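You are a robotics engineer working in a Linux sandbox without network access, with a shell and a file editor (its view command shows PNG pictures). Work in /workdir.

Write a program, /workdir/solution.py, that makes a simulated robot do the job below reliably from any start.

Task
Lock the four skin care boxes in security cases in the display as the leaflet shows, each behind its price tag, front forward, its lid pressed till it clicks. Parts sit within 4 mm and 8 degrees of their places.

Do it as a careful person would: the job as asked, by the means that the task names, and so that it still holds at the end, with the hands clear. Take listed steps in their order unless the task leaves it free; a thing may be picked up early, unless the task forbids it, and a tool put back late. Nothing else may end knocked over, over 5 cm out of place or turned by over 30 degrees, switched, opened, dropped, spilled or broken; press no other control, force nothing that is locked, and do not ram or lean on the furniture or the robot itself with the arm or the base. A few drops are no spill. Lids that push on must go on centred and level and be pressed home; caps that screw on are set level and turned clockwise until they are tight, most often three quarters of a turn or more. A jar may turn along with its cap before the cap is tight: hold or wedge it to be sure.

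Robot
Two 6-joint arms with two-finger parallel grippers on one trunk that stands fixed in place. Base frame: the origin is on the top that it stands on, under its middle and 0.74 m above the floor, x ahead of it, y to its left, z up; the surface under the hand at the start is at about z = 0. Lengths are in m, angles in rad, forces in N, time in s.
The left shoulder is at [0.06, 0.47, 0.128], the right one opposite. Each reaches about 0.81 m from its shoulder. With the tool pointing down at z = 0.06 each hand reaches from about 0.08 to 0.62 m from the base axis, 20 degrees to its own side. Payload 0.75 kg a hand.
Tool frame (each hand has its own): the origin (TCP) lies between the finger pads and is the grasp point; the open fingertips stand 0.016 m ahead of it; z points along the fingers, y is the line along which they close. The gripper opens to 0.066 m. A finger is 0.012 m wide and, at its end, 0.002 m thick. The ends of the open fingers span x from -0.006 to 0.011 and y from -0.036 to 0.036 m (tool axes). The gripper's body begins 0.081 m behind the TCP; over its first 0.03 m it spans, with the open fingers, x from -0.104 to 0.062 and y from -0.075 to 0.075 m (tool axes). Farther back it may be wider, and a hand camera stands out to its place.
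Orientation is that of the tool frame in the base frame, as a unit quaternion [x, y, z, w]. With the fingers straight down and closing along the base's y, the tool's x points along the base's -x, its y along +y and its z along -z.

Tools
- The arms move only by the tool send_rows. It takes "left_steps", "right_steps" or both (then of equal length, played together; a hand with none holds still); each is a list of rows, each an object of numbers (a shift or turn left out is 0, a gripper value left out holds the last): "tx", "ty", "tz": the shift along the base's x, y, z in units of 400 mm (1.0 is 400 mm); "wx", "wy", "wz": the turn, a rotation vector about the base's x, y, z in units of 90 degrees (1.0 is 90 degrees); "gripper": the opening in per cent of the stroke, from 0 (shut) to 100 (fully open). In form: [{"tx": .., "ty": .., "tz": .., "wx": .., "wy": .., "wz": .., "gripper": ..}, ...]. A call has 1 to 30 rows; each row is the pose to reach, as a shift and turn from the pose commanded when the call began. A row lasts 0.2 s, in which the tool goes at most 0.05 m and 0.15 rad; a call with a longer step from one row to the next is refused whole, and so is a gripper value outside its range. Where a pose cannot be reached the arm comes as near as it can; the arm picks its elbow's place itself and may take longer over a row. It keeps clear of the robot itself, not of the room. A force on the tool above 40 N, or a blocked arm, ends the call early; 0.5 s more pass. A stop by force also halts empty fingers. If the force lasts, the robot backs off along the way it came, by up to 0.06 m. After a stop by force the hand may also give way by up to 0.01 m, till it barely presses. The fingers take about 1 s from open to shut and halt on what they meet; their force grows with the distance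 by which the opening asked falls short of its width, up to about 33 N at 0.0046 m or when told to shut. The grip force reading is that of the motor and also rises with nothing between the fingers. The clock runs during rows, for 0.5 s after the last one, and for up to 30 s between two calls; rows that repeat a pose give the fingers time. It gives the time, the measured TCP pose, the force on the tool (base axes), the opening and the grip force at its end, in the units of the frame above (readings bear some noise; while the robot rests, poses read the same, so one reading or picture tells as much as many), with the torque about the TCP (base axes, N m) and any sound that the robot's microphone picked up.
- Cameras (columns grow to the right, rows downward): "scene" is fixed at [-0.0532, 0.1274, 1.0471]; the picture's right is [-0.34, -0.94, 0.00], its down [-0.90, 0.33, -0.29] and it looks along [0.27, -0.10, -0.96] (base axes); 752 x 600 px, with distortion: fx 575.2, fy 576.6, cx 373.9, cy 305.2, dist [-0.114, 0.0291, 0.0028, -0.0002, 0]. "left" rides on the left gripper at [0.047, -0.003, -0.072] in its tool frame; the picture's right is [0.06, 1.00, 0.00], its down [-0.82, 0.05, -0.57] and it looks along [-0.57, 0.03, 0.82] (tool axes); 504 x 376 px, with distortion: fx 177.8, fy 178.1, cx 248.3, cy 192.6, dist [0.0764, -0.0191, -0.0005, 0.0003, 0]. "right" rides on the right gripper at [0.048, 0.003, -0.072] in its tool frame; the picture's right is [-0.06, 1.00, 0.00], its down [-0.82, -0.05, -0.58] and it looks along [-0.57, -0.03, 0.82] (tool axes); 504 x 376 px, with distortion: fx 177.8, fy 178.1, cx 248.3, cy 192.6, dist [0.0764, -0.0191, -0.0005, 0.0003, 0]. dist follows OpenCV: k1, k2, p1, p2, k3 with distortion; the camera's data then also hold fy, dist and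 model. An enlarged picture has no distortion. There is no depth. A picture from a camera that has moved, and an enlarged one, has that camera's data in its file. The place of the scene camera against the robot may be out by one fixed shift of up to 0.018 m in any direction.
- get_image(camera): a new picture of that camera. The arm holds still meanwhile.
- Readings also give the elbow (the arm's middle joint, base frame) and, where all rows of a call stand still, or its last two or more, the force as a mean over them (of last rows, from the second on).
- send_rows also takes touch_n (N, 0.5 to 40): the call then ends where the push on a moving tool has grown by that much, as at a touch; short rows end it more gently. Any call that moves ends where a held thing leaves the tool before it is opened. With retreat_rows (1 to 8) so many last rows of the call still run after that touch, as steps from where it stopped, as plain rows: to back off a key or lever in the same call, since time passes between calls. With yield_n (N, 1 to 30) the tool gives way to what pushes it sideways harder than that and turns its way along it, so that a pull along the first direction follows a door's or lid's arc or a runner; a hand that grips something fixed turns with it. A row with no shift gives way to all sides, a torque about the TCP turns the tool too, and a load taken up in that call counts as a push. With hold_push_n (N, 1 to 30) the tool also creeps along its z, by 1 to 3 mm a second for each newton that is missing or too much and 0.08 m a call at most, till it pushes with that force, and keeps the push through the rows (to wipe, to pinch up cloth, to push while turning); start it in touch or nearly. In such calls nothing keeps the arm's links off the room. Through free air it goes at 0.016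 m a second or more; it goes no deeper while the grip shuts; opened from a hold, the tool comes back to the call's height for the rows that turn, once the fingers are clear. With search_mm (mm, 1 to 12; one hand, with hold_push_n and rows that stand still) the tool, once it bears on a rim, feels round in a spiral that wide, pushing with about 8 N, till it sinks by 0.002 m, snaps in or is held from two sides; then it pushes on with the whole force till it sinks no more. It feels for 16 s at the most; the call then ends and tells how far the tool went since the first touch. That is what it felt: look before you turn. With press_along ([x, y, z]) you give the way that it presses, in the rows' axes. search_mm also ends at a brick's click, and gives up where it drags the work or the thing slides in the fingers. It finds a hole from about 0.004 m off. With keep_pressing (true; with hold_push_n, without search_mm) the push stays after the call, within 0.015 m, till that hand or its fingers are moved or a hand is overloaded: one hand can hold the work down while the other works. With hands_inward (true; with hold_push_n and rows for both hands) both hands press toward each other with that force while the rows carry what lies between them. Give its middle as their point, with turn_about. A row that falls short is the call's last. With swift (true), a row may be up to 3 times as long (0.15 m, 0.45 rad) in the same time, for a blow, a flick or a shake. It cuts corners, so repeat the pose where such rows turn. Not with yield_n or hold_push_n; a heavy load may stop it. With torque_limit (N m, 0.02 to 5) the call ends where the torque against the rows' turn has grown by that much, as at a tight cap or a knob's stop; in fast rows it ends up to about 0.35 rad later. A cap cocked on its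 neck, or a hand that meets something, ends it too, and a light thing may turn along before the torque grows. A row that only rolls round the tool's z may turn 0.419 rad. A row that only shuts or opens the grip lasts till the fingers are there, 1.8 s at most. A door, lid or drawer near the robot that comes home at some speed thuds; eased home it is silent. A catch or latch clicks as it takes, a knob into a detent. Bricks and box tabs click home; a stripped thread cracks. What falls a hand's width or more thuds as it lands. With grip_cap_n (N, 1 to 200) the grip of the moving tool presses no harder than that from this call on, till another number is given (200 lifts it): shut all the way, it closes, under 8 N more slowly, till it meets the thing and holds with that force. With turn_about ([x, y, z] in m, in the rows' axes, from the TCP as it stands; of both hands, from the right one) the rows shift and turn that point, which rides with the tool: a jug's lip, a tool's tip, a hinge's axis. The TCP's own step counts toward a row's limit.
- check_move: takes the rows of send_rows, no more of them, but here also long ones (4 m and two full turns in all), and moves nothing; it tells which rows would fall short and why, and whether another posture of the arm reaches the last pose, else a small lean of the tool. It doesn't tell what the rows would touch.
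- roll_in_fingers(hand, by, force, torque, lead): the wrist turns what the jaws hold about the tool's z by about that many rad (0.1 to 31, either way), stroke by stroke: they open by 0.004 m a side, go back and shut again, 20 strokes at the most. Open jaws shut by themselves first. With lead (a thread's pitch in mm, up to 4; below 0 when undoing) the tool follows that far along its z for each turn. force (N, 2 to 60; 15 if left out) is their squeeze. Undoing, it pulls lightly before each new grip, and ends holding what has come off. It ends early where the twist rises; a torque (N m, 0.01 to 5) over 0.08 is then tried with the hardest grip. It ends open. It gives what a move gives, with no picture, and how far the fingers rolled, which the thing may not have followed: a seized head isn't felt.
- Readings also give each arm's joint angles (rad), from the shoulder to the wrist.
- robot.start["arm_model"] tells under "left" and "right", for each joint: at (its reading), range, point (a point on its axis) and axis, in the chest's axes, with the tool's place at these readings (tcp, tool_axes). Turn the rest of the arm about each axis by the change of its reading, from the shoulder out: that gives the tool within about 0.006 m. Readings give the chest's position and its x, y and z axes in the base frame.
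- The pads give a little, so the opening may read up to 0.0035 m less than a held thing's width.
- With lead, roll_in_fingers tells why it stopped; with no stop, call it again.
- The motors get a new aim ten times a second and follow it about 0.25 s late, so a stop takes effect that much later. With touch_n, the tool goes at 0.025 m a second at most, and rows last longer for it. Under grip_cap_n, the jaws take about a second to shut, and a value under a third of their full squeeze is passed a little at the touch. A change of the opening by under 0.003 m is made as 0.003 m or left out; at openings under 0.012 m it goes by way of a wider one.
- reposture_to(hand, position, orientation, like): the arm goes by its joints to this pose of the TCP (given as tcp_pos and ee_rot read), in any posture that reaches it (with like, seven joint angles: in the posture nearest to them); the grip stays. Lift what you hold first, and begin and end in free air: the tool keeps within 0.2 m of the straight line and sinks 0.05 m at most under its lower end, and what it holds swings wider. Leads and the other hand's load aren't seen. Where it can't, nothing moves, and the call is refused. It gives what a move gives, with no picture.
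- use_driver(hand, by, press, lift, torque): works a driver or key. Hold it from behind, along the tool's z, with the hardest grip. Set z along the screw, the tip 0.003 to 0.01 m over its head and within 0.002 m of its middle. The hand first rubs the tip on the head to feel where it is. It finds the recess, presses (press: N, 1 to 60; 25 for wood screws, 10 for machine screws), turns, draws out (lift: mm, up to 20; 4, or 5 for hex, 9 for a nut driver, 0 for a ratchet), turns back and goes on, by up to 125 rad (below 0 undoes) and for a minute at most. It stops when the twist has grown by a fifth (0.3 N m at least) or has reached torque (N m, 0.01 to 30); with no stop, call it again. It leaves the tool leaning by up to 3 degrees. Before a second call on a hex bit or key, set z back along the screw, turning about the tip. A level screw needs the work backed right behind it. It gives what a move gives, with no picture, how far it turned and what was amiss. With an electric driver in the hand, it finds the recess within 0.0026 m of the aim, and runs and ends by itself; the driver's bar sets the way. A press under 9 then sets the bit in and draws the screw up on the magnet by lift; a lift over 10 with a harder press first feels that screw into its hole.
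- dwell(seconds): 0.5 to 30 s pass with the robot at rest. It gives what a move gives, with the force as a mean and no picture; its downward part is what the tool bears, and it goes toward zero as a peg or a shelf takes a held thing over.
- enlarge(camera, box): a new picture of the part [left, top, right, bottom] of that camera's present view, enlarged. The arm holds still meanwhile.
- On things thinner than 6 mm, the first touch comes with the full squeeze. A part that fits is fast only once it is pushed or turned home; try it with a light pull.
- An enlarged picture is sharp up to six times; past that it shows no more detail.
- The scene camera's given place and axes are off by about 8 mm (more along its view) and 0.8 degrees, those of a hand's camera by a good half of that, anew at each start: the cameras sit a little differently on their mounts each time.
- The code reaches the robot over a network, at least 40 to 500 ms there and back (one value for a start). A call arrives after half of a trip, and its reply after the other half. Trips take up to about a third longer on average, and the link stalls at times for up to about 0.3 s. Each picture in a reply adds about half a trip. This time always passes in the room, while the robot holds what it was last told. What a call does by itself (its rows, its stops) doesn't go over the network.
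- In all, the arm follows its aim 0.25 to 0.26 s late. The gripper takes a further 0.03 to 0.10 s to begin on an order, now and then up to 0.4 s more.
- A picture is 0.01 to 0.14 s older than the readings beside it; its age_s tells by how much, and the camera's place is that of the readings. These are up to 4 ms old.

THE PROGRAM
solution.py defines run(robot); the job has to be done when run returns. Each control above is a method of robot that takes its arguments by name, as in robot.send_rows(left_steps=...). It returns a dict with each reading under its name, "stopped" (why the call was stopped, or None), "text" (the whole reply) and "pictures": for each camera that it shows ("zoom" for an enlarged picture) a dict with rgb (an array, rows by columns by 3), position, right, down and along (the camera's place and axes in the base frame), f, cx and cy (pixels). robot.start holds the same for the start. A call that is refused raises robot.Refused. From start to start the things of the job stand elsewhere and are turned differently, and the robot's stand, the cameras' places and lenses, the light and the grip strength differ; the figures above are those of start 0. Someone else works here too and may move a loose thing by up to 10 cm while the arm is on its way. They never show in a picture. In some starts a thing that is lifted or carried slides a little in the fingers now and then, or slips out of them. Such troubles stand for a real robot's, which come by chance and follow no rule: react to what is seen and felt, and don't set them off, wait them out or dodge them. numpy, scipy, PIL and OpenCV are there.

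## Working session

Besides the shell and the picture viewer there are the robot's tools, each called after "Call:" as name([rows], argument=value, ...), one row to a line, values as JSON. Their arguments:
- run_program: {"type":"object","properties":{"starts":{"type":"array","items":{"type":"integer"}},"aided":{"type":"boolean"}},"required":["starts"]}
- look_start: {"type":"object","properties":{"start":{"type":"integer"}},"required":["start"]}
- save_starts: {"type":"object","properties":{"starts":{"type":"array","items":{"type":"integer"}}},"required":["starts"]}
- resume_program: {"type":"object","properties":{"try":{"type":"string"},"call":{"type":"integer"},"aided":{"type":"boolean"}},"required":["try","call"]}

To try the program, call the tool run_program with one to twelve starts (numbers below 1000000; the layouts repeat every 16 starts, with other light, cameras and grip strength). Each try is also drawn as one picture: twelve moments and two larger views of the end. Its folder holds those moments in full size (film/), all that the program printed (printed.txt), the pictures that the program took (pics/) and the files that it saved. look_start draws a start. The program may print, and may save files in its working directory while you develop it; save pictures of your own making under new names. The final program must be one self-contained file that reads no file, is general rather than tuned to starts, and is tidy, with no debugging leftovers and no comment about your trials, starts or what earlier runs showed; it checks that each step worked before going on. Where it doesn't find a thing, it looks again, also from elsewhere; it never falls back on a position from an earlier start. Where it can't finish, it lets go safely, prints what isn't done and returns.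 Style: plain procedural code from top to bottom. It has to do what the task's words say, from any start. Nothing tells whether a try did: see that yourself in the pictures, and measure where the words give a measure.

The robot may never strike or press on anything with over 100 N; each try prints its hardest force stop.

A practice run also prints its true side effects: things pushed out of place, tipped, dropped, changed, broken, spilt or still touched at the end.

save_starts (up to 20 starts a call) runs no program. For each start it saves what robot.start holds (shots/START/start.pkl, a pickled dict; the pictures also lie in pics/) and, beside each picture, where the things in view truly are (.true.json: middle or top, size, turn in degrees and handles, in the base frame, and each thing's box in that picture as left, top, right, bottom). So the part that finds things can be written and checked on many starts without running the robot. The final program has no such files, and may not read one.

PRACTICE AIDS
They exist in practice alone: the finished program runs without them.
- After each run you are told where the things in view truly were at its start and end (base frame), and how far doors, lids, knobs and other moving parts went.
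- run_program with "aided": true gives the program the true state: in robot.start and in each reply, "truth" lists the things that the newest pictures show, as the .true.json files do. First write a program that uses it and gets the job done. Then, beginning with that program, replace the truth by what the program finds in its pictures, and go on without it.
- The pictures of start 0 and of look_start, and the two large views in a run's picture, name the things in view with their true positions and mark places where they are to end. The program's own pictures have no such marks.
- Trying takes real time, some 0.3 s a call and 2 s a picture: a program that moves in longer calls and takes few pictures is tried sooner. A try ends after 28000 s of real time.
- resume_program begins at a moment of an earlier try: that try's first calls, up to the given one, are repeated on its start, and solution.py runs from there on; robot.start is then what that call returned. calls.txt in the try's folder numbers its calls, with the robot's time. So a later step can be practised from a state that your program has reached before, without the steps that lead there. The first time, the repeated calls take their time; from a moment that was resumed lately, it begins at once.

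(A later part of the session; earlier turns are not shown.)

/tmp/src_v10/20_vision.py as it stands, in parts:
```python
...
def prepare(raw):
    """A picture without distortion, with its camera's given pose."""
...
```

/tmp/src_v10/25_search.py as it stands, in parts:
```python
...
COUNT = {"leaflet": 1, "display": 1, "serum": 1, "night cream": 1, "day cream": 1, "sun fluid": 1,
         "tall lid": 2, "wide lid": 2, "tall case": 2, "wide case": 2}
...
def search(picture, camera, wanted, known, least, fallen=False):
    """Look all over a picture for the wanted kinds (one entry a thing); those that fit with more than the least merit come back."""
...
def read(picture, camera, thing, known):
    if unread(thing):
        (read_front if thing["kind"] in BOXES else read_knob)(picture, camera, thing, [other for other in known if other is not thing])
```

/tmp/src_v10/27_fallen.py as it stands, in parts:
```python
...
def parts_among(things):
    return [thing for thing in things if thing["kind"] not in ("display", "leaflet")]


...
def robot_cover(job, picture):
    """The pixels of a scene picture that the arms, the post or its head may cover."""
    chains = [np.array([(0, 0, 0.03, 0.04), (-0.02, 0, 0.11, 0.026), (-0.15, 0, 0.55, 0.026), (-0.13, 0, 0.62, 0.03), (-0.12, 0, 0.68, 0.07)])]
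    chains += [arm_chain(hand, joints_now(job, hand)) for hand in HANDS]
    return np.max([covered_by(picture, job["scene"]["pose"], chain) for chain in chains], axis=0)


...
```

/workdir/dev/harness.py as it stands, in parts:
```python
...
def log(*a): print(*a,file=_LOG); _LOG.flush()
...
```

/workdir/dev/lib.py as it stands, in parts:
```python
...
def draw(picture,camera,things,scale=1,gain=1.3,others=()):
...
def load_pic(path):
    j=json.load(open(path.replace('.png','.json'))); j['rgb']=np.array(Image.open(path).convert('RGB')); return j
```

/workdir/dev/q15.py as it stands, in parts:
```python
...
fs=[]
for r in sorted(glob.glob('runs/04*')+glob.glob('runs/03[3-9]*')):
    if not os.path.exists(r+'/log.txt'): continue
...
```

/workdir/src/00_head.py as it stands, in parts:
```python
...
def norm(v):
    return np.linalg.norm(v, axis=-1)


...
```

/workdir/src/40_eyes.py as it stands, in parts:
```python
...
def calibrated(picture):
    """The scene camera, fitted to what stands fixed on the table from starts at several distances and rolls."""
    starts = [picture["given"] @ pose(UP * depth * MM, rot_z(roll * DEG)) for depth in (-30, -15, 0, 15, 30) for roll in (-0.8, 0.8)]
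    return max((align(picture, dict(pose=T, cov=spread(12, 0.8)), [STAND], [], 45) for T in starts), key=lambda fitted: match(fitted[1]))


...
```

```bash
cd /workdir && ls runs/049_start166/pics | head -20; grep -n -B6 -A6 "not seen in the fingers and" runs/049_start166/log.txt | cut -c1-260; cat src/25_search.py
```

```text
000_left.json
000_left.png
000_right.json
000_right.png
000_scene.json
000_scene.png
008_scene.json
008_scene.png
009_zoom.json
009_zoom.png
010_zoom.json
010_zoom.png
011_zoom.json
011_zoom.png
012_zoom.json
012_zoom.png
013_zoom.json
013_zoom.png
015_zoom.json
015_zoom.png
224-  L116 #725 t=735 l ok 0.5s arm[ -0.4  -0.8  -1.0 |-0.32 -0.05 -0.02] inhand[  0.1  -0.2  -0.1 | 0.82 -0.05  0.06] goal[ -0.6  -0.1  34.1 | 0.07  1.09  0.17] d:0.96/54 s:0.06/5 sf:0.86/29 tl:0.89/16 wl:0.87/40 tc:0.97/14 *wl:0.75/78
225-  L117 #727 t=737 l ok 0.5s arm[  0.0  -0.1   0.3 | 0.09 -0.06  0.06] inhand[  0.0   0.0  -0.0 | 0.13 -0.01  0.01] goal[  1.1  -0.1  29.4 | 0.08  0.12  0.09] d:1.00/49 s:0.09/4 sf:0.89/30 tl:0.94/15 wl:0.92/43 tc:1.00/14 *wl:0.71/78
226-  L118 #729 t=739 l ok 0.5s arm[ -0.1   0.3  -0.2 | 0.01 -0.04 -0.03] inhand[  0.0  -0.0  -0.1 | 0.01 -0.04  0.00] goal[  0.3   0.2  16.9 | 0.46  0.33  0.12] d:1.00/44 s:0.00/3 sf:0.87/30 tl:0.99/6 wl:0.87/51 tc:1.00/14 *wl:0.69/78
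227-  L119 #731 t=741 l ok 0.5s arm[ -0.1  -0.1   0.0 |-0.04 -0.09  0.03] inhand[  0.0  -0.2  -0.1 | 0.72 -0.14  0.02] goal[ -0.7  -0.3   9.9 | 0.29  0.95  0.17] d:1.00/44 sf:0.85/21 tl:1.00/6 wl:0.87/52 tc:1.00/14 *wl:0.55/78
228-  L120 #733 t=742 l ok 0.5s arm[ -0.0  -0.1   0.3 |-0.03 -0.00  0.04] inhand[  0.0  -0.0  -0.0 | 0.05 -0.04 -0.00] goal[ -0.2   0.4   9.3 | 0.47  0.60  0.21] d:0.98/43 sf:0.85/20 tl:1.00/6 wl:0.88/54 tc:1.00/14 *wl:0.58/78
229-  L121 #735 t=744 l ok 0.5s arm[  0.1   0.2  -0.2 |-0.04 -0.01  0.12] inhand[  0.0   0.0   0.0 | 0.00  0.00  0.00] goal[ -0.5  -0.2   1.7 | 0.49  0.61  0.24] d:1.00/45 sf:0.78/16 tl:0.81/6 wl:0.88/58 tc:1.00/14 *wl:0.54/78
230:  TROUBLE the wide lid is not seen in the fingers and over its place
231-  L122 #738 t=748 l ok 0.1s arm[ -0.1   0.2   0.1 |-0.02  0.11 -0.13] inhand[ -0.1   0.2   0.3 |-1.13  0.29 -0.05] goal[ -1.3  -0.2  84.0 | 0.48 -0.24 -0.18] d:0.96/54 s:0.50/11 sf:0.89/22 tl:1.00/20 tc:0.99/12 tc:1.00/11 *wl:0.84/78
232-  L123 #741 t=754 l ok 0.1s arm[ -1.1  -1.2   1.0 | 0.01  0.24  0.05] inhand[  0.1   0.1   0.1 |-0.42  0.03 -0.02] goal[ -1.1  -1.4  16.5 | 0.39  0.49  0.29] d:0.77/93 s:0.54/24 nc:0.78/10 tl:0.94/32 wc:1.00/15 *wl:1.00/78
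233-  L124 #745 t=759 l ok 0.1s arm[  0.2   0.3  -0.2 | 0.01 -0.19  0.00] d:0.71/99 s:0.68/38 nc:0.82/35 wl:1.00/84 tl:1.00/29 tc:0.90/13 wc:0.94/20
234-  PUT slot None [ -0.6  -1.3   0.0 | 0.00  0.01 -0.25]
235-SURVEY #753 0.2s d(265,10,13) s(264,126,61) nc(266,54,43) dc(265,-34,43) sf(266,-107,61) wl(119,119,17) tl(239,-410,16) wl(265,-35,67) tl(346,188,16) tc(265,-108,51) tc(266,127,51) wc(265,53,33) wc(265,-34,33) []
236-PICK #805 t=769 wide lid [0.119 0.119 0.017] left tilt 0 cost 0.0 slot 1 


# ---------------------------------------------------------------- searching a picture for things

COUNT = {"leaflet": 1, "display": 1, "serum": 1, "night cream": 1, "day cream": 1, "sun fluid": 1,
         "tall lid": 2, "wide lid": 2, "tall case": 2, "wide case": 2}
# A material's hue, how far it may stray, and its least and greatest lightness, all against the table's colour.
MATERIAL = {"leaflet": ((0.90, 0.97, 1.13), 0.1, 0.95, 3.0), "display": ((0.87, 0.95, 1.18), 0.25, 0.05, 0.75),
            "serum": ((0.80, 0.70, 1.50), 0.25, 0.15, 1.6), "night cream": ((1.77, 0.54, 0.69), 0.33, 0.15, 1.6),
            "day cream": ((0.40, 1.16, 1.45), 0.33, 0.15, 1.6), "sun fluid": ((1.60, 0.94, 0.46), 0.33, 0.15, 1.6),
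            "lid": ((0.87, 0.95, 1.18), 0.25, 0.05, 0.75), "knob": ((0.82, 0.95, 1.23), 0.13, 0.7, 1.6),
            "case": ((0.85, 0.96, 1.19), 0.13, 0.5, 1.3)}
CELL = 4 * MM
TABLE = np.stack(np.meshgrid(np.arange(-0.08, 0.84, CELL), np.arange(-0.62, 0.62, CELL), [0.0], indexing="ij"), axis=-1)[:, :, 0]
# The robot's own feet on the table: middle and radius.
FEET = (((0.0, 0.0), 0.05), ((0.06, 0.47), 0.1), ((0.06, -0.47), 0.1))


def material_of(kind):
    return kind if kind in MATERIAL else kind.split()[1]


def resting(shift_mm, turn_deg):
    """Covariance of a thing that rests on something level."""
    return spread(np.array([shift_mm, shift_mm, 0.15]), np.array([0.05, 0.05, turn_deg]))


def table_colour(picture, camera):
    """The commonest colour where the table should show, dark ones left aside."""
    uv, depth = project(picture, camera, TABLE[25:140:4, 35:-35:4])
    colours = np.log(np.maximum(pixels_at(picture["rgb"], uv)[in_view(picture, uv) & (depth > 0.02)], 1))
    if len(colours) < 20:
        return np.array([130.0, 118.0, 96.0])
    light = colours.mean(axis=1, keepdims=True)
    marks = np.c_[(colours - light) / 0.05, light / 0.3][light[:, 0] > np.percentile(light, 80) - 0.9]
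    near = norm(marks[:, None] - marks) < 1
    middle = np.median(marks[near[near.sum(axis=1).argmax()]], axis=0)
    return np.exp(middle[:3] * 0.05 + middle[3] * 0.3)


def likeness(picture, camera, material, points):
    """How much the picture shows this material at these points, from 0 to 1."""
    if "table" not in picture:
        picture["table"] = table_colour(picture, camera)
    hue, stray, dim, bright = MATERIAL[material]
    uv, depth = project(picture, camera, points)
    colour = np.maximum(pixels_at(picture["rgb"], uv), 1) / picture["table"]
    light = colour.mean(axis=-1)
    alike = np.exp(-(norm(colour / light[..., None] - hue) / stray) ** 4)
    return alike * np.clip(np.minimum(light - dim, bright - light) / 0.1 + 0.5, 0, 1) * in_view(picture, uv) * (depth > 0.02)


def blurred(grid, width):
    return cv2.GaussianBlur(grid, (0, 0), width / CELL, borderType=cv2.BORDER_CONSTANT)


def footprint(kind, T):
    """Weights on the table's cells round a thing's middle: for those under it, and against those just beside it."""
    ticks = np.arange(-50, 51) * CELL
    beyond = (np.abs(np.stack(np.meshgrid(ticks, ticks, indexing="ij"), axis=-1) @ T[:2, :2]) - SIZE[kind][:2] / 2).max(axis=-1)
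    under, beside = beyond < 0, (beyond > 8 * MM) & (beyond < 28 * MM)
    return under / under.sum() - beside / beside.sum()


def seeds(picture, camera, kind, known, fallen):
    """Places where a patch of this kind's material shows.  An upright lid is told by its knob, the display by its footprint."""
    material, width = material_of(kind), np.sqrt(SIZE[kind][:2].prod())
    height = solid_blocks([dict(kind=kind, pose=stances(kind, False)[0])])[0][0][2, 3]
    points = TABLE + UP * (SIZE[kind][2] if material == "lid" else height)
    alike = likeness(picture, camera, material, points)
    shown = in_view(picture, project(picture, camera, points)[0])
    tested = shown & ((alike > 0.05) | (material == "display"))
    shown[tested] = ~hidden(camera[:3, 3], points[tested] + 0.02 * (points[tested] - camera[:3, 3]), solid_blocks(known), 3 * MM)
    for middle, radius in FEET:
        shown[norm(TABLE[..., :2] - middle) < radius] = False
    alike = alike * shown
    merits = [blurred(alike, 0.3 * width) - 0.7 * blurred(alike, 0.9 * width)]
    if material == "lid":
        hole = cv2.morphologyEx(alike, cv2.MORPH_CLOSE, np.ones((8, 8), np.uint8), borderValue=0) - alike
        merits = [blurred(hole * likeness(picture, camera, "knob", points), 8 * MM)] + merits * fallen
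    if material == "display":
        merits = [np.max([cv2.filter2D(alike - 0.5 * shown, -1, footprint(kind, T), borderType=cv2.BORDER_CONSTANT)
                          for T in stances(kind, False)[::2]], axis=0)]
    places, span = [], 2 * int(0.4 * width / CELL) + 1
    for merit in merits:
        peaks = np.argwhere((merit >= cv2.dilate(merit, np.ones((span, span), np.uint8))) & (merit > 0.1))
        for i, j in sorted(peaks, key=lambda at: -merit[at[0], at[1]])[:4 if kind in MATERIAL else 12]:
            patch = alike * (norm(points - points[i, j]) < 1.2 * SIZE[kind].max())
            point = np.tensordot(patch, points) / patch.sum() if kind in BOXES else points[i, j]
            places.append(sighted(picture, camera, project(picture, camera, point)[0], height))
    return places


def stances(kind, fallen):
    """The ways in which a thing can rest on the table."""
    size = SIZE[kind]
    if kind == "leaflet":
        return [pose(UP * 0.135, rot_z(a * DEG) @ rot_x(60 * DEG)) for a in range(-130, -49, 5)]
    if kind == "display":
        return [pose(UP * size[2] / 2, rot_z(a * DEG)) for a in range(-130, -49, 5)]
    square = size[0] == size[1]
    ways = [(np.eye(3), size[2], 90 if square else 180)]
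    if fallen:
        round_about = 180 if kind in BOXES else 360
        ways += [(rot_x(90 * DEG), size[1], round_about)] + [(rot_y(90 * DEG), size[0], round_about)] * (not square)
        ways += [(rot_x(180 * DEG), size[2], ways[0][2])] * (kind not in BOXES)
    return [pose(UP * height / 2, rot_z(a * DEG) @ R) for R, height, turn in ways for a in range(0, turn, 15)]


def filled(picture, camera, thing, known):
    """How much of a thing's opaque body shows its material."""
    T, size = solid_blocks([thing])[0]
    points = place(T, np.array(list(itertools.product((-0.35, 0, 0.35), repeat=3))) * size)
    points = points[in_view(picture, project(picture, camera, points)[0]) & ~hidden(camera[:3, 3], points, solid_blocks(known))]
    return likeness(picture, camera, material_of(thing["kind"]), points[None]).mean() if len(points) else 0.0


def best_near(picture, camera, kind, seed, known, fallen):
    """The pose near a seed in which a thing of this kind fits the picture best."""
    eye = camera["pose"]
    uv, depth = project(picture, eye, seed)
    radius = {"display": 0.03, "leaflet": 0.13}.get(kind, 12 * MM + 0.22 * SIZE[kind].max()) * picture["f"] / depth
    guesses = []
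    for T in stances(kind, fallen):
        body = solid_blocks([dict(kind=kind, pose=T)])[0][0][:3, 3]
        edges = visible_edges(picture, eye, dict(kind=kind, pose=shifted(T, sighted(picture, eye, uv, body[2]) - body)), known)
        for shift, score in best_shifts(picture, [edges], radius, max(1, round(radius / 11)), 2):
            guesses.append((score, shifted(T, sighted(picture, eye, uv + shift, body[2]) - body)))
    fits = []
    first = int(np.clip(0.3 * radius, 3, 9))
    for _, T in sorted(guesses, key=lambda guess: -guess[0])[:6 if fallen or kind in ("display", "leaflet") else 3]:
        refined, (thing,) = fit([picture], camera, [dict(kind=kind, pose=T, cov=resting(30, 20))], (first, first // 2 + 1, 2, 2), known)
        merit = thing["support"] * min(1, 0.4 + filled(picture, refined["pose"], thing, known)) * min(1, thing["seen"] / 8)
        middle = sighted(picture, eye, project(picture, refined["pose"], thing["pose"][:3, 3])[0], T[2, 3])
        fits.append(dict(thing, merit=merit, pose=pose(middle, thing["pose"][:3, :3]), cov=resting(10, 5)))
    return max(fits, key=lambda thing: thing["merit"], default=None)


def sighted(picture, camera, uv, height):
    """The point at this height that a pixel shows."""
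    ray = camera[:3, :3] @ np.r_[uv - picture["centre"], picture["f"]]
    return camera[:3, 3] + ray * (height - camera[2, 3]) / min(ray[2], -1e-3)


def overlap(a, b):
    """Whether two things would stand in each other."""
    return clearance([pose()], bounds([a]), bounds([b])) < -6 * MM


def search(picture, camera, wanted, known, least, fallen=False):
    """Look all over a picture for the wanted kinds (one entry a thing); those that fit with more than the least merit come back."""
    wanted, found = list(wanted), []
    for material in MATERIAL:
        kinds = [kind for kind in COUNT if kind in wanted and material_of(kind) == material]
        others = list(known) + found
        places = seeds(picture, camera["pose"], kinds[0], others, fallen) if kinds else []
        options = [best_near(picture, camera, kind, seed, others, fallen) for seed in places for kind in kinds]
        for thing in sorted(filter(None, options), key=lambda thing: -thing["merit"]):
            if thing["merit"] > least and thing["kind"] in wanted and not any(overlap(thing, o) for o in list(known) + found):
                wanted.remove(thing["kind"])
                found.append(thing)
    return found


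# ---------------------------------------------------------------- reading a box's front and a lid's top

# Bands of light print on a face: from and to in shares of its height, counted from the top, and strength.
PRINT_BACK = ((0.11, 0.56, 0.25), (0.63, 0.91, 1.0))
PRINT_FRONT = {"serum": ((0.31, 0.43, 0.4), (0.55, 0.62, 1.0), (0.75, 0.81, 0.3)),
               "sun fluid": ((0.31, 0.43, 0.3), (0.49, 0.67, 1.0), (0.75, 0.81, 0.25)),
               "night cream": ((0.28, 0.41, 0.6), (0.45, 0.72, 1.0), (0.75, 0.8, 0.3)),
               "day cream": ((0.28, 0.41, 0.7), (0.45, 0.72, 0.9), (0.75, 0.8, 0.3))}
INK = {"serum": (0.3, 0.7, 0), "night cream": (0, 0.6, 0.4), "day cream": (0.9, 0.1, 0), "sun fluid": (0, 0.3, 0.7)}


def symmetries(kind, tumbled=False):
    """The turns that map a thing's outline on itself."""
    turns = [rot_z(a * DEG) for a in range(0, 360, 90 if SIZE[kind][0] == SIZE[kind][1] else 180)]
    return [pose(R=R) for R in turns + [R @ rot_x(np.pi) for R in turns] * tumbled]


def print_match(picture, camera, kind, T, bands, known):
    """How well the face of a box towards its -y shows these bands of print between plain margins; 0 where it isn't seen well."""
    share = np.linspace(0.06, 0.95, 60)
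    across, down = np.meshgrid(np.linspace(-0.45, 0.45, 19), share)
    points = place(T, np.stack([across, np.full_like(down, -0.5), 0.5 - down], axis=-1) * SIZE[kind])
    uv = project(picture, camera, points)[0]
    slant = -T[:3, 1] @ unit(camera[:3, 3] - points[30, 9])
    per_mm = np.array([uv[30, -1] - uv[30, 0], uv[-1, 9] - uv[0, 9]]) * MM / (0.9 * SIZE[kind][[0, 2], None])
    clear = in_view(picture, uv).ravel() & ~hidden(camera[:3, 3], points.reshape(-1, 3), bounds(known), MM)
    if slant < 0.1 or clear.mean() < 0.97 or abs(np.linalg.det(per_mm)) < 0.3 * norm(per_mm).max():
        return 0.0
    ink, pattern = pixels_at(picture["rgb"], uv) @ INK[kind], sum(level * ((share > a) & (share < b)) for a, b, level in bands)
    profiles = np.c_[ink[:, 3:-3].mean(axis=1), ink[:, [0, -1]].mean(axis=1), np.convolve(pattern, np.hanning(6), "same")]
    trend = np.vander(share, 2)
    seen, margins, wanted = (profiles - trend @ np.linalg.lstsq(trend, profiles, rcond=None)[0]).T
    return seen @ unit(wanted) / np.sqrt(seen @ seen + margins @ margins + 1.2 ** 2 * len(seen))


def read_front(picture, camera, thing, others):
    """Turn a box's frame so that its printed front lies towards -y, if the picture tells.  It counts as read once two views agree."""
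    kind = thing["kind"]
    poses = [thing["pose"] @ S for S in symmetries(kind, thing.get("tumbled", False))]
    scores = np.array([print_match(picture, camera, kind, T, PRINT_FRONT[kind], others)
                       + print_match(picture, camera, kind, T @ pose(R=rot_z(np.pi)), PRINT_BACK, others) for T in poses])
    second, best = np.sort(scores)[-2:]
    if best > 0.58 and best - second > 0.25:
        T, before = poses[scores.argmax()], thing.get("views", []) if scores.argmax() == 0 else []
        views = before + [place(inverse(T), camera[:3, 3])]
        thing.update(pose=T, views=views, read=norm(views[-1] - views).max() > 0.05)


def read_knob(picture, camera, thing, others):
    """Turn a lid's frame so that its knob lies towards +z, if the picture tells."""
    T, top = thing["pose"], SIZE[thing["kind"]][2] / 2
    sight = unit(camera[:3, 3] - T[:3, 3])
    away, facing = sorted([T, T @ pose(-UP * LID_KNOB, rot_x(np.pi))], key=lambda T: T[:3, 2] @ sight)
    points = place(facing, np.r_[circle(0, 0, top, 6 * MM, 8), circle(0, 0, top - LID_KNOB, 17 * MM, 8)])
    uv = project(picture, camera, points)[0]
    if facing[:3, 2] @ sight > 0.35 and in_view(picture, uv).all() and not hidden(camera[:3, 3], points, solid_blocks(others), MM).any():
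        knob, face = (pixels_at(picture["rgb"], uv.reshape(2, 8, 2)) @ LIGHT + 3)
        true = facing if np.sort(knob / face)[2] > 1.25 else away
        thing.update(pose=shifted(true, UP * (T[2, 3] - true[2, 3])), read=True)


def unread(thing):
    """Whether a thing's outline leaves open which way round it is."""
    return not thing.get("read") and (thing["kind"] in BOXES or "lid" in thing["kind"] and thing.get("tumbled", False))


def read(picture, camera, thing, known):
    if unread(thing):
        (read_front if thing["kind"] in BOXES else read_knob)(picture, camera, thing, [other for other in known if other is not thing])
```

View /workdir/runs/049_start166/pics/008_scene.png

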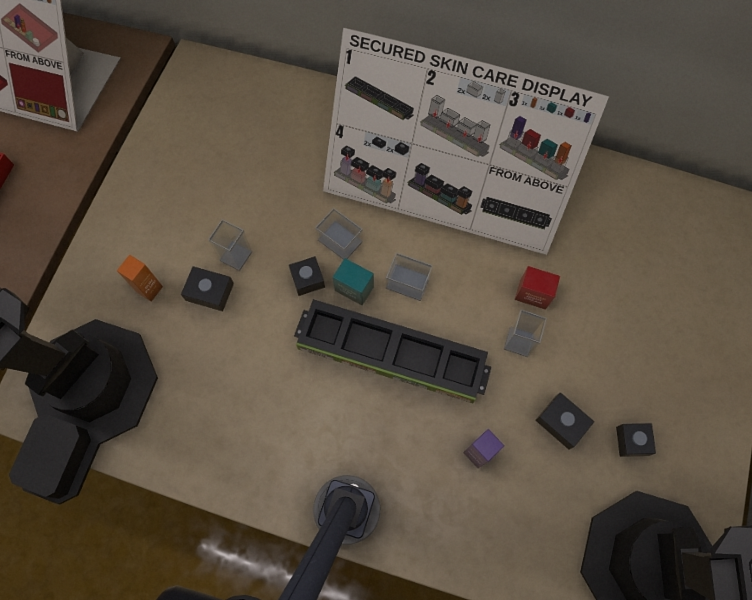

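View /workdir/runs/049_start166/looks/121.jpg

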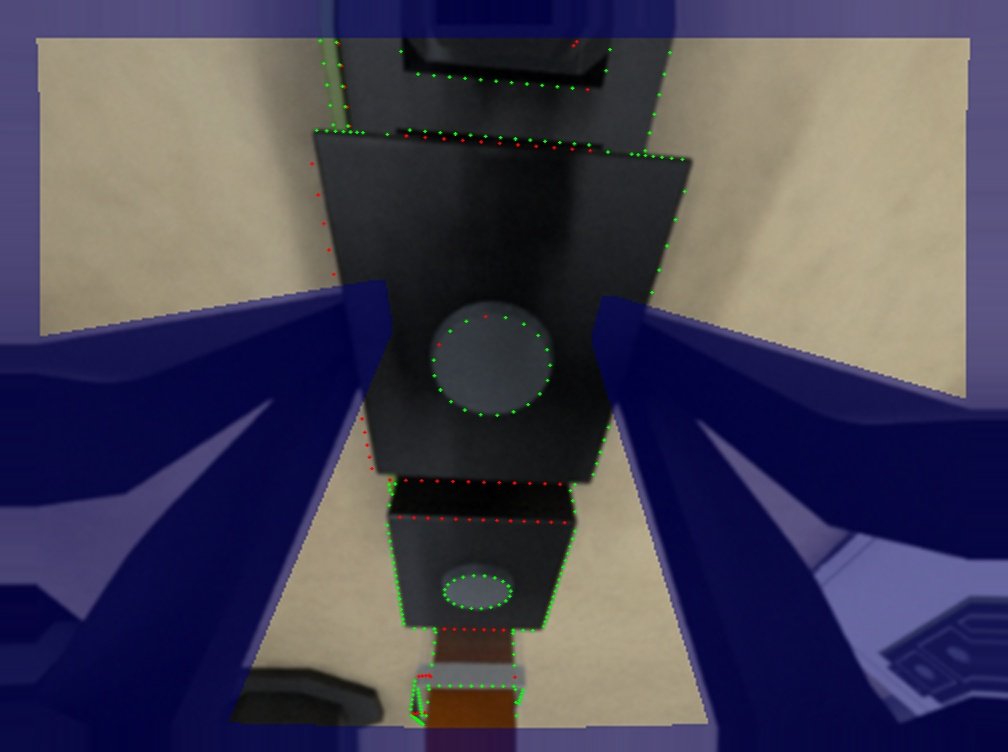

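```bash
cd /workdir && grep -n "LID_KNOB\|11 \* MM" src/*.py | cut -c1-170; sed -i "s/^B=.*/B=[('(48.5, 48.5, 34)','(48, 48, 34)'),('(70.5, 54.5, 34)','(70, 54, 34)')]/" dev/q15.py
sed -i "s/glob.glob('runs\/04\*')+/glob.glob('runs\/04[0-7]*')+/" dev/q15.py
(python dev/q15.py "{'k2.5':B+[('[3, 1.3, 7, 3, 8, 4]','[3, 1.3, 7, 2.5, 8, 4]')],'k3.5':B+[('[3, 1.3, 7, 3, 8, 4]','[3, 1.3, 7, 3.5, 8, 4]')],'k4':B+[('[3, 1.3, 7, 3, 8, 4]','[3, 1.3, 7, 4, 8, 4]')]}" ) > /tmp/a.txt 2>&1 &
(python dev/q15.py "{'r10.7':B+[('top, 11 * MM','top, 10.7 * MM')],'r11.3':B+[('top, 11 * MM','top, 11.3 * MM')],'len':[('(48.5, 48.5, 34)','(48, 48, 34)'),('(70.5, 54.5, 34)','(71, 54, 34)')]}" ) > /tmp/b.txt 2>&1; wait; cat /tmp/a.txt /tmp/b.txt
```

```text
src/10_models.py:13:CASE_FLOOR, CASE_WALL, CASE_BAND, LID_KNOB, POCKET_FLOOR, BOX_FOOT = np.array([3, 1.3, 7, 3, 8, 4]) * MM
src/10_models.py:100:        blocks = [(-UP * LID_KNOB / 2, size - UP * LID_KNOB)]
src/10_models.py:101:        edges = block_edges(*blocks[0], -LIGHT) + outline_edges(circle(0, 0, top, 11 * MM, 20), LIGHT)
src/25_search.py:217:    away, facing = sorted([T, T @ pose(-UP * LID_KNOB, rot_x(np.pi))], key=lambda T: T[:3, 2] @ sight)
src/25_search.py:218:    points = place(facing, np.r_[circle(0, 0, top, 6 * MM, 8), circle(0, 0, top - LID_KNOB, 17 * MM, 8)])
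src/60_act.py:247:        glide(job, hand, shifted(seat, UP * max(0.7 * MM, rim + 11 * MM - tips)) @ arm["grip"])
215
k2.5 wide 105 [ 0.88  0.87  0.52 -0.13 -0.2   0.04 -0.03] [0.08 0.07 0.51 0.47 0.49 0.49 0.73]
k2.5 tall 108 [ 0.86  0.93  0.68 -0.01 -0.78 -0.2   0.15] [0.1  0.05 0.57 0.58 0.61 0.55 0.88]
k3.5 wide 105 [ 0.88  0.89  0.45 -0.14  0.1   0.05 -0.03] [0.08 0.06 0.5  0.46 0.5  0.47 0.67]
k3.5 tall 108 [ 0.86  0.93  0.64 -0.01 -0.44 -0.2   0.13] [0.1  0.06 0.56 0.57 0.61 0.54 0.83]
k4 wide 105 [ 0.88  0.89  0.48 -0.13  0.28  0.05 -0.03] [0.08 0.06 0.5  0.46 0.58 0.48 0.69]
k4 tall 108 [ 0.86  0.92  0.73 -0.02 -0.3  -0.19  0.15] [0.1  0.06 0.56 0.56 0.66 0.54 0.9 ]
215
r10.7 wide 105 [ 0.88  0.87  0.48 -0.14  0.12  0.03 -0.03] [0.08 0.08 0.49 0.47 0.46 0.48 0.69]
r10.7 tall 108 [ 0.86  0.92  0.71 -0.02 -0.38 -0.2   0.15] [0.1  0.06 0.55 0.58 0.66 0.55 0.88]
r11.3 wide 105 [ 0.88  0.88  0.41 -0.14 -0.4   0.05 -0.01] [0.08 0.07 0.51 0.45 0.51 0.47 0.65]
r11.3 tall 108 [ 0.86  0.94  0.51 -0.01 -1.02 -0.21  0.14] [0.1  0.06 0.59 0.57 0.57 0.53 0.77]
len wide 105 [ 0.88  0.88  0.08 -0.14 -0.46  0.05 -0.05] [0.08 0.06 0.5  0.46 0.46 0.47 0.51]
len tall 108 [ 0.86  0.94  0.63 -0.   -0.64 -0.21  0.13] [0.1  0.06 0.56 0.57 0.62 0.54 0.83]
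```

```bash
cd /workdir && cat src/27_fallen.py; ls dev/s*.py; head -40 dev/s11.py
```

```text
# ---------------------------------------------------------------- finding a thing that fell or was moved

def silhouettes(picture, camera, things, margin):
    """The pixels that these things cover, with a margin."""
    covered = np.zeros_like(picture["free"])
    for thing in things:
        corners = np.array(list(itertools.product((-0.5, 0.5), repeat=3))) * (SIZE[thing["kind"]] + 2 * margin)
        uv = project(picture, camera, place(thing["pose"], corners))[0]
        cv2.fillConvexPoly(covered, cv2.convexHull(np.rint(uv).astype(np.int32)), 1)
    return covered


def parts_among(things):
    return [thing for thing in things if thing["kind"] not in ("display", "leaflet")]


def without_parts(picture, camera, things):
    """The picture's colours with the parts painted out."""
    covered = silhouettes(picture, camera, parts_among(things), 7 * MM)
    return cv2.inpaint(np.clip(picture["rgb"], 0, 255).astype(np.uint8), covered, 5, cv2.INPAINT_TELEA).astype(np.float32)


def covered_by(picture, camera, chain):
    """The pixels that a chain of balls covers; each row of it is a middle and a radius."""
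    covered, balls = np.zeros_like(picture["free"]), np.linspace(chain[:-1], chain[1:], 16).reshape(-1, 4)
    for uv, depth, radius in zip(*project(picture, camera, balls[:, :3]), balls[:, 3]):
        if depth > 0.05:
            cv2.circle(covered, np.rint(uv).astype(int).tolist(), int(radius * picture["f"] / depth), 1, -1)
    return covered


def arm_chain(hand, q):
    elbow, wrist, T, _ = links(hand, q)
    upper = (rot_z(q[0]) @ rot_y(q[1]))[:, 2]
    middles = [SHOULDER[hand] + length * upper for length in (0, 0.09, 0.25)] + [elbow, wrist, place(T, (-0.02, 0, -0.1)), T[:3, 3]]
    return np.c_[middles, (0.055, 0.035, 0.04, 0.07, 0.06, 0.1, 0.06)]


def robot_cover(job, picture):
    """The pixels of a scene picture that the arms, the post or its head may cover."""
    chains = [np.array([(0, 0, 0.03, 0.04), (-0.02, 0, 0.11, 0.026), (-0.15, 0, 0.55, 0.026), (-0.13, 0, 0.62, 0.03), (-0.12, 0, 0.68, 0.07)])]
    chains += [arm_chain(hand, joints_now(job, hand)) for hand in HANDS]
    return np.max([covered_by(picture, job["scene"]["pose"], chain) for chain in chains], axis=0)


def unexplained(job, picture):
    """The pixels of a scene picture that differ from the bare table and that neither a known thing nor the robot covers."""
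    now, bare = [cv2.GaussianBlur(rgb, (0, 0), 1) + 15 for rgb in (picture["rgb"], job["bare"])]
    ratio = np.log(now / bare)
    ratio -= np.median(ratio, axis=(0, 1))
    light = ratio.mean(axis=-1)
    changed = ((light < -0.45) | (light > 0.25) | (norm(ratio - light[..., None]) > 0.08)).astype(np.uint8)
    covered = silhouettes(picture, job["scene"]["pose"], parts_among(on_table(job)), 3 * MM) | robot_cover(job, picture)
    return cv2.morphologyEx(changed & picture["free"] & (1 - covered), cv2.MORPH_OPEN, np.ones((2, 2), np.uint8))


def changed_patches(picture, camera, changed, size):
    """The largest patches of changed pixels over the table that a thing of this size could make, each as its pixels."""
    uv = np.argwhere(changed)[:, ::-1].astype(float)
    spots = np.array([sighted(picture, camera, at, 0.03) for at in uv]).reshape(-1, 3)
    inside = np.all((spots[:, :2] > TABLE[0, 0, :2]) & (spots[:, :2] < TABLE[-1, -1, :2]), axis=1)
    uv, patches = uv[inside], []
    while len(uv) > 25 and len(patches) < 4:
        trials = uv[::len(uv) // 200 + 1]
        radius = 0.6 * size * picture["f"] / norm(spots[inside].mean(axis=0) - camera[:3, 3])
        middle = trials[np.argmax([(norm(uv - at) < radius).sum() for at in trials])]
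        near = norm(uv - uv[norm(uv - middle) < 1.3 * radius].mean(axis=0)) < 1.3 * radius
        patches += [uv[near]] * bool(near.sum() > 25)
        uv = uv[~near] if near.sum() > 25 else uv[:0]
    return patches


def attitudes(kind):
    """Turns, some 15 degrees apart, that cover the ways in which a thing can lie."""
    period, turns = 90 if SIZE[kind][0] == SIZE[kind][1] else 180, []
    for lean in range(0, 91 if kind in BOXES else 181, 15):
        count = max(1, round(period * np.sin(lean * DEG) / 15))
        for roll, turn in itertools.product(np.arange(count) * period / count, range(0, 360 if lean % 180 else period, 15)):
            turns.append(rot_z(turn * DEG) @ rot_x(lean * DEG) @ rot_z(roll * DEG))
    return turns


def flat(T):
    return np.abs(T[2, :3]).max() > 0.998


def half_height(kind, R):
    """How far a thing reaches below its middle."""
    return np.abs(R[2, :3]) @ SIZE[kind] / 2


def over_display(job, point):
    return np.all(np.abs(place(inverse(display_of(job)["pose"]), point)[:2]) < SIZE["display"][:2] / 2 + 3 * MM)


def poses_near(job, zoom, kind, spot, turns):
    """Fits of a thing near a spot in an enlarged picture: flat on the table or on the display, or aslant at any height."""
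    eye, known = job["scene"]["pose"], on_table(job)
    uv, depth = project(zoom, eye, spot)
    radius, guesses, fits = 0.42 * SIZE[kind].max() * zoom["f"] / depth, [], []
    for R in turns:
        thing = dict(kind=kind, tumbled=True, pose=pose(sighted(zoom, eye, uv, half_height(kind, R) + 0.012), R))
        shifts = best_shifts(zoom, [visible_edges(zoom, eye, thing)], radius, max(1, round(radius / 10)), 1)
        guesses += [(score, uv + shift, R) for shift, score in shifts]
    for _, at, R in sorted(guesses, key=lambda guess: -guess[0])[:8 + len(turns) // 40]:
        for level in (0, SIZE["display"][2]) if flat(R) else (0.02,):
            thing = dict(kind=kind, tumbled=True, aslant=not flat(R), cov=resting(20, 15) if flat(R) else spread(15, 12),
                         pose=pose(sighted(zoom, eye, at, half_height(kind, R) + level), R))
            if thing["aslant"]:
                thing["pose"] = fit([zoom], steady(eye), [thing], (10, 8, 5, 3))[1][0]["pose"]
                fits += fit([zoom], steady(eye), [thing], (9, 6, 4, 3, 2, 2))[1]
            elif (level > 0) == over_display(job, thing["pose"][:3, 3]):
                thing = fit([zoom], steady(eye), [thing], (9, 6, 4, 3, 2, 2), known)[1][0]
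                fits += [] if any(overlap(thing, other) for other in known) else [thing]
    return fits


def rated(zoom, eye, thing, covers):
    """A fit with its merit: by its edges, by its colour and by the share of the changed pixels that it covers."""
    colour = min(1, 0.55 + filled(zoom, eye, thing, []) * 0.9) * (filled(zoom, eye, thing, []) > 0.1)
    merit = thing["support"] * min(1, thing["seen"] / 20) * colour * min(1, 0.2 + covers)
    return dict(thing, merit=merit - 0.06 * thing["aslant"], zoom=zoom)


def seen_twice(job, found):
    """Whether a fit only shows again a like thing whose place is known."""
    return any(np.array_equal(SIZE[other["kind"]], SIZE[found["kind"]]) and norm(other["pose"][:3, 3] - found["pose"][:3, 3]) < 0.025
               for other in on_table(job) if not other.get("missed"))


def fits_in_scene(job, picture, kind, enough):
    """The poses in which the scene camera may show a missing thing, the likeliest first.  The search ends at a merit that is enough."""
    eye, known, fits = job["scene"]["pose"], on_table(job), []
    for slot in seats_for(job, kind):
        thing = dict(kind=kind, aslant=False, pose=goal_pose(job, kind, slot), cov=resting(2, 3))
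        zoom = enlarged(job, picture, thing["pose"][:3, 3])
        fits.append(rated(zoom, eye, fit([zoom], steady(eye), [thing], (9, 6, 4, 3, 2), known)[1][0], 1))
    patches = changed_patches(picture, eye, unexplained(job, picture), SIZE[kind].max())
    patches += [np.argwhere(silhouettes(picture, eye, [other], 0))[:, ::-1] for other in known if other.get("missed")]
    patches = [(patch.astype(int), sighted(picture, eye, patch.mean(axis=0), 0.03)) for patch in patches if len(patch)]
    zooms = [enlarged(job, picture, spot) for _, spot in patches]
    for aslant, ((patch, spot), zoom) in itertools.product((False, True), zip(patches, zooms)):
        if not aslant or max([thing["merit"] for thing in fits] + [0]) < enough:
            for thing in poses_near(job, zoom, kind, spot, [R for R in attitudes(kind) if flat(R) != aslant]):
                fits.append(rated(zoom, eye, thing, silhouettes(picture, eye, [thing], 3 * MM)[patch[:, 1], patch[:, 0]].mean()))
    distinct = []
    for thing in sorted(fits, key=lambda thing: -thing["merit"] - 0.15 * (not thing["aslant"])):
        repeated = seen_twice(job, thing) or any(within(thing["pose"], other["pose"], kind, 6 * MM, 8 * DEG) for other in distinct)
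        if thing["merit"] > 0.3 and not repeated:
            distinct.append(thing)
    return sorted(distinct[:6], key=lambda thing: -thing["merit"])


def turned_like(T, like, kind):
    """Among the poses that give a thing the same outline, the one that is turned most like another."""
    return min((T @ S for S in symmetries(kind, kind in BOXES)), key=lambda T: norm(offset(T, like)[3:]))


def within(T, other, kind, shift, turn):
    d = offset(turned_like(T, other, kind), other)
    return norm(d[:3]) < shift and norm(d[3:]) < turn


def afloat(job, thing):
    """Whether a thing would neither lie on the table nor have anything to lean on."""
    T, kind = thing["pose"], thing["kind"]
    lying = np.abs(T[2, :3]).max() > 0.995 and T[2, 3] < half_height(kind, T) + 5 * MM
    return not lying and clearance([pose()], bounds([thing]), obstacles(job)[1:] + FOOT_ROOM) > 6 * MM


def cross_checked(job, picture, camera, guess):
    """A fit in the scene camera's picture, refined and rated anew in a hand camera's, which tells its distance."""
    ray, kind = unit(guess["pose"][:3, 3] - job["scene"]["pose"][:3, 3]), guess["kind"]
    loose = spread(1.5, 5)
    loose[:3, :3] += np.outer(ray, ray) * (10 * MM) ** 2
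    starts = [] if guess["aslant"] else [dict(guess, cov=resting(2, 3))]
    starts += [dict(guess, pose=shifted(guess["pose"], ray * depth), cov=loose, aslant=True) for depth in np.arange(-96, 37, 12) * MM]
    fits = [fit([picture], camera, [start], (8, 5, 3, 2, 2), on_table(job))[1][0] for start in starts
            if start["pose"][2, 3] > half_height(kind, start["pose"]) - 8 * MM]
    most = max([thing["seen"] for thing in fits] + [20])
    for thing in fits:
        thing["support"] *= min(1, thing["seen"] / (0.5 * most))
        unlikely = 0.12 * thing["aslant"] + 0.25 * afloat(job, thing)
        thing["merit"] = (guess["merit"] + thing["support"] - unlikely) / 2 * (not seen_twice(job, thing))
    return max(fits, key=lambda thing: thing["merit"], default=dict(guess, merit=0))
dev/s1.py
dev/s10.py
dev/s11.py
dev/s2.py
dev/s3.py
dev/s4.py
dev/s5.py
dev/s6.py
dev/s7.py
dev/s8.py
dev/s9.py
import sys; sys.path.insert(0,'/workdir/dev')
from lib import *
D='runs/014_start34/pics/'
P=prepare(load_pic(D+'004_scene.png'))
given=dict(pose=P['given'],cov=spread(12,0.8))
camera,plates=align(P,given,[PLATES],[],45)
things=search(P,camera,[k for k in COUNT for _ in range(COUNT[k])],[])
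for t in things: print(t['kind'],'%.2f'%t['merit'],t['pose'][:3,3],'%.0f'%np.degrees(np.arctan2(t['pose'][1,0],t['pose'][0,0])))
a=draw(P,camera['pose'],things,6)[840:1680,1800:2640]
start=[dict(t,cov=resting(10,5)) for t in things]
cam,(_,*th)=fit([P],dict(given,pose=camera['pose'],prior=given['pose']),[PLATES]+start,(5,3,2,2))
print([(t['kind'],round(t['support'],2)) for t in th])
b=draw(P,cam['pose'],th,6)[840:1680,1800:2640]
grid([a,b],2,'view/f1.png')
```

```bash
cd /workdir && cat > dev/q16.py <<'E'
import glob,json,re,numpy as np,os
def truth(s):
    n=[k for k in range(200,360) if k%16==s%16]; out={}
    for k in n[:4]:
        for f in glob.glob('/workdir/shots/%d/pics/*.true.json'%k):
            for t in json.load(open(f))['things']:
                ab=''.join(w[0] for w in t['name'].replace('security ','').replace('lock ','').replace(' box','').split())
                if ab in('s','nc','dc','sf','tl','wl','tc','wc') and 'shelf' not in t['name']:
                    c=np.array(t['centre'][:2])*1000
                    if not any(np.linalg.norm(c-o)<15 for o in out.get(ab,[])): out.setdefault(ab,[]).append(c)
    return out
T={s:truth(s) for s in range(16)}
if __name__=='__main__':
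  print({s:sum(map(len,T[s].values())) for s in T})
  n=0
  for r in sorted(glob.glob('runs/0[2-9]*')):
    if not os.path.exists(r+'/log.txt'): continue
    l=[x for x in open(r+'/log.txt') if x.startswith('FIRST')]
    if not l: continue
    s=int(r.split('start')[1].split('_')[0]); n+=1
    found=[(m[0],np.array([float(m[1]),float(m[2])])) for m in re.findall(r'(\w+)~?\((-?\d+),(-?\d+),-?\d+\)',l[0]) if m[0]!='d']
    ph=[(k,c) for k,c in found if not any(np.linalg.norm(c-o)<10 for o in T[s%16][k])]
    mi=[(k,o) for k in T[s%16] for o in T[s%16][k] if not any(kk==k and np.linalg.norm(c-o)<10 for kk,c in found)]
    if ph or mi: print(r,'phantom',ph,'missed',mi)
  print(n)
E
python dev/q16.py
```

```text
{0: 12, 1: 12, 2: 12, 3: 12, 4: 12, 5: 12, 6: 12, 7: 12, 8: 12, 9: 12, 10: 12, 11: 12, 12: 12, 13: 12, 14: 12, 15: 12}
runs/020_start40 phantom [] missed [('wl', array([ 123., -157.]))]
runs/022_start107 phantom [] missed [('tl', array([ 64., 160.]))]
runs/033_start209 phantom [] missed [('s', array([ 115., -245.]))]
runs/033_start211 phantom [] missed [('tl', array([168., 185.]))]
runs/033_start218 phantom [] missed [('tc', array([301., 380.])), ('wc', array([330., 213.])), ('tl', array([ 252., -305.]))]
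runs/033_start223 phantom [] missed [('wc', array([386., -65.]))]
runs/033_start235 phantom [] missed [('nc', array([ 272., -310.])), ('dc', array([321.,  74.])), ('tl', array([ 64., 160.]))]
runs/033_start264 phantom [] missed [('tc', array([334., 414.]))]
runs/033_start279 phantom [] missed [('wc', array([346., 310.]))]
runs/033_start282 phantom [] missed [('tc', array([ 272., -234.])), ('tl', array([ 252., -305.]))]
runs/033_start299 phantom [] missed [('tl', array([ 64., 160.])), ('tl', array([ 302., -417.])), ('wl', array([240., 402.]))]
runs/033_start356 phantom [] missed [('tc', array([468., 249.])), ('tc', array([ 328., -228.])), ('s', array([ 181., -131.])), ('wc', array([373., 218.])), ('nc', array([ 336., -330.]))]
runs/033_start359 phantom [] missed [('tc', array([359., 420.]))]
runs/034_start113 phantom [] missed [('s', array([ 115., -245.]))]
runs/034_start115 phantom [] missed [('tc', array([382., 409.])), ('tc', array([ 232., -199.])), ('wc', array([369., 293.])), ('wc', array([365.,  -4.])), ('tl', array([168., 185.])), ('tl', array([ 283., -363.])), ('wl', array([220., 420.])), ('wl', array([ 140., -279.]))]
runs/034_start218 phantom [] missed [('tc', array([301., 380.])), ('wc', array([330., 213.])), ('tl', array([ 252., -305.]))]
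runs/034_start223 phantom [] missed [('wc', array([386., -65.]))]
runs/034_start235 phantom [] missed [('nc', array([ 272., -310.])), ('dc', array([321.,  74.])), ('tl', array([ 64., 160.]))]
runs/034_start264 phantom [] missed [('tc', array([334., 414.]))]
runs/034_start279 phantom [] missed [('wc', array([346., 310.]))]
runs/034_start299 phantom [] missed [('tl', array([ 64., 160.])), ('tl', array([ 302., -417.]))]
runs/034_start330 phantom [] missed [('wl', array([222., 383.]))]
runs/034_start356 phantom [] missed [('tc', array([468., 249.])), ('tc', array([ 328., -228.])), ('s', array([ 181., -131.])), ('wc', array([373., 218.])), ('nc', array([ 336., -330.]))]
runs/035_start115 phantom [] missed [('wl', array([ 140., -279.]))]
runs/035_start209 phantom [] missed [('s', array([ 115., -245.]))]
runs/035_start211 phantom [] missed [('tl', array([168., 185.]))]
runs/035_start250 phantom [] missed [('tc', array([301., 380.]))]
runs/035_start282 phantom [] missed [('tc', array([ 272., -234.])), ('tl', array([ 252., -305.]))]
runs/035_start359 phantom [] missed [('tc', array([359., 420.]))]
runs/038_start135 phantom [] missed [('tc', array([359., 420.]))]
runs/041_start135 phantom [] missed [('tc', array([359., 420.]))]
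runs/041_start144 phantom [] missed [('tc', array([ 242., -235.])), ('wc', array([389., -42.])), ('tl', array([ 68., 194.]))]
runs/049_start158 phantom [] missed [('s', array([  43., -187.])), ('wl', array([  52., -327.]))]
runs/049_start166 phantom [('tc', array([  78., -591.]))] missed [('tc', array([ 346., -190.]))]
96
```

```bash
cd /workdir && cat > dev/q17.py <<'E'
exec(open('/workdir/dev/lib.py').read())
P=prepare(load_pic('runs/049_start166/pics/008_scene.png'))
camera,plates=calibrated(P)
things=search(P,camera,[k for k in COUNT for _ in range(COUNT[k]+(k=='tall case'))],[],0.2)
for t in things: print(t['kind'],'%.2f sup %.2f seen %.0f'%(t['merit'],t['support'],t['seen']),t['pose'][:3,3])
job=pickle.load(open(sorted(glob.glob('runs/049_start166/state_*'))[0],'rb'))
cov=robot_cover(job,P)
im=draw(P,camera['pose'],things,2); im[cv2.resize(cov,None,fx=2,fy=2)>0]//=2
cv2.imwrite('view/a.png',im[400:,700:])
E
python dev/q17.py; grep -n "FIRST" runs/049_start158/log.txt | cut -c1-200; ls runs/049_start158/pics | grep scene | head -4
```

```text
leaflet 1.00 sup 1.00 seen 171 [0.593 0.011 0.135]
display 0.96 sup 0.96 seen 213 [0.265 0.011 0.013]
serum 0.99 sup 0.99 seen 22 [ 0.146 -0.17   0.049]
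night cream 1.00 sup 1.00 seen 26 [ 0.437 -0.193  0.031]
day cream 0.99 sup 0.99 seen 25 [0.353 0.106 0.031]
sun fluid 0.97 sup 0.97 seen 27 [0.243 0.448 0.049]
wide lid 1.00 sup 1.00 seen 39 [0.271 0.344 0.017]
tall lid 1.00 sup 1.00 seen 36 [ 0.239 -0.408  0.017]
wide lid 1.00 sup 1.00 seen 43 [ 0.235 -0.289  0.017]
tall lid 1.00 sup 1.00 seen 31 [0.345 0.189 0.017]
tall case 1.00 sup 1.00 seen 10 [ 0.078 -0.591  0.043]
tall case 0.92 sup 0.92 seen 35 [0.349 0.327 0.043]
tall case 0.89 sup 0.89 seen 37 [ 0.347 -0.189  0.043]
wide case 0.88 sup 0.88 seen 45 [0.433 0.16  0.025]
wide case 0.85 sup 0.85 seen 48 [0.394 0.021 0.025]
1:FIRST d(165,-40,13) nc(231,-367,31) dc(304,24,31) sf(369,295,49) wl(96,286,17) tl(285,-473,17) tl(196,184,17) tc(256,-251,43) wc(285,131,25) tc(279,293,43) wc(325,-150,25) ['serum', 'wide lid']
000_scene.json
000_scene.png
008_scene.json
008_scene.png
```

View /workdir/view/a.png

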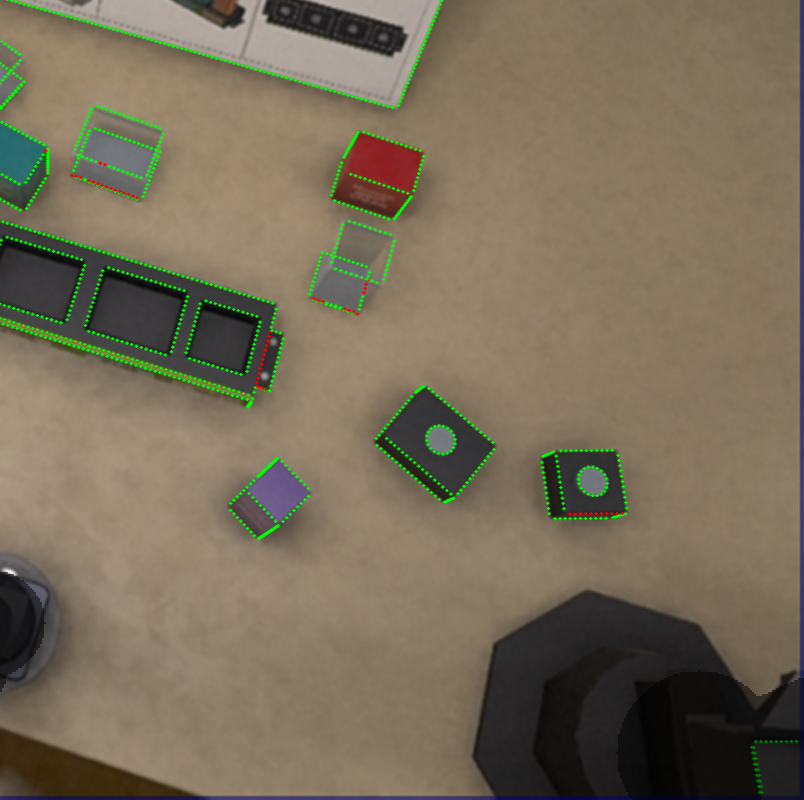

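```bash
cd /workdir && cat > dev/q18.py <<'E'
exec(open('/workdir/dev/lib.py').read())
sys.path.insert(0,'dev'); import q16,os
seen=set(); k=0
for r in sorted(glob.glob('runs/04[1-9]*')+glob.glob('runs/03[6-9]*')):
    fs=sorted(glob.glob(r+'/pics/*_scene.png'))
    if len(fs)<2 or not os.path.exists(r+'/moves.pkl') or 'FIRST' not in open(r+'/log.txt').read(): continue
    s=int(r.split('start')[1].split('_')[0])
    if s in seen: continue
    seen.add(s); k+=1
    if k%2!=int(sys.argv[1]): continue
    n=int(fs[1].split('/')[-1][:3])
    reply=[m[3] for m in pickle.load(open(r+'/moves.pkl','rb')) if m[0]<=n][-1]
    P=prepare(load_pic(fs[1])); camera,plates=calibrated(P)
    cov=robot_cover(dict(reply=reply,scene=camera),P)
    out=[]
    for pic in (P,dict(P,free=P['free']&(1-cov))):
        things=search(pic,camera,[k for k in COUNT for _ in range(COUNT[k])],[],0.38)
        found=[(''.join(w[0] for w in t['kind'].split()),t['pose'][:2,3]*1000) for t in parts_among(things)]
        T=q16.T[s%16]
        ph=[(k,c) for k,c in found if not any(norm(c-o)<15 for o in T[k])]
        mi=[(k,o) for k in T for o in T[k] if not any(kk==k and norm(c-o)<15 for kk,c in found)]
        out.append((ph,mi))
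    print(r,*out,flush=True)
E
(python dev/q18.py 0 > /tmp/a.txt 2>&1 & python dev/q18.py 1 > /tmp/b.txt 2>&1; wait); cat /tmp/a.txt /tmp/b.txt | wc -l;  cat /tmp/a.txt /tmp/b.txt | grep -v "(\[\], \[\]) (\[\], \[\])"
```

```text
43
runs/038_start135 ([], [('tc', array([359., 420.]))]) ([], [])
runs/041_start142 ([], []) ([('wl', array([  7.963, -22.783]))], [('wl', array([ 96., 286.]))])
runs/041_start144 ([], [('tl', array([ 68., 194.]))]) ([], [('tc', array([ 242., -235.])), ('wc', array([389., -42.])), ('nc', array([ 425., -262.])), ('tl', array([ 68., 194.]))])
runs/048_start155 ([], []) ([], [('tl', array([ 64., 160.]))])
runs/049_start158 ([], [('s', array([  43., -187.])), ('wl', array([  52., -327.]))]) ([('wl', array([-25.695,   5.766]))], [('wl', array([  52., -327.]))])
runs/049_start166 ([('tc', array([  78.132, -591.434]))], [('tc', array([ 346., -190.]))]) ([], [])
```

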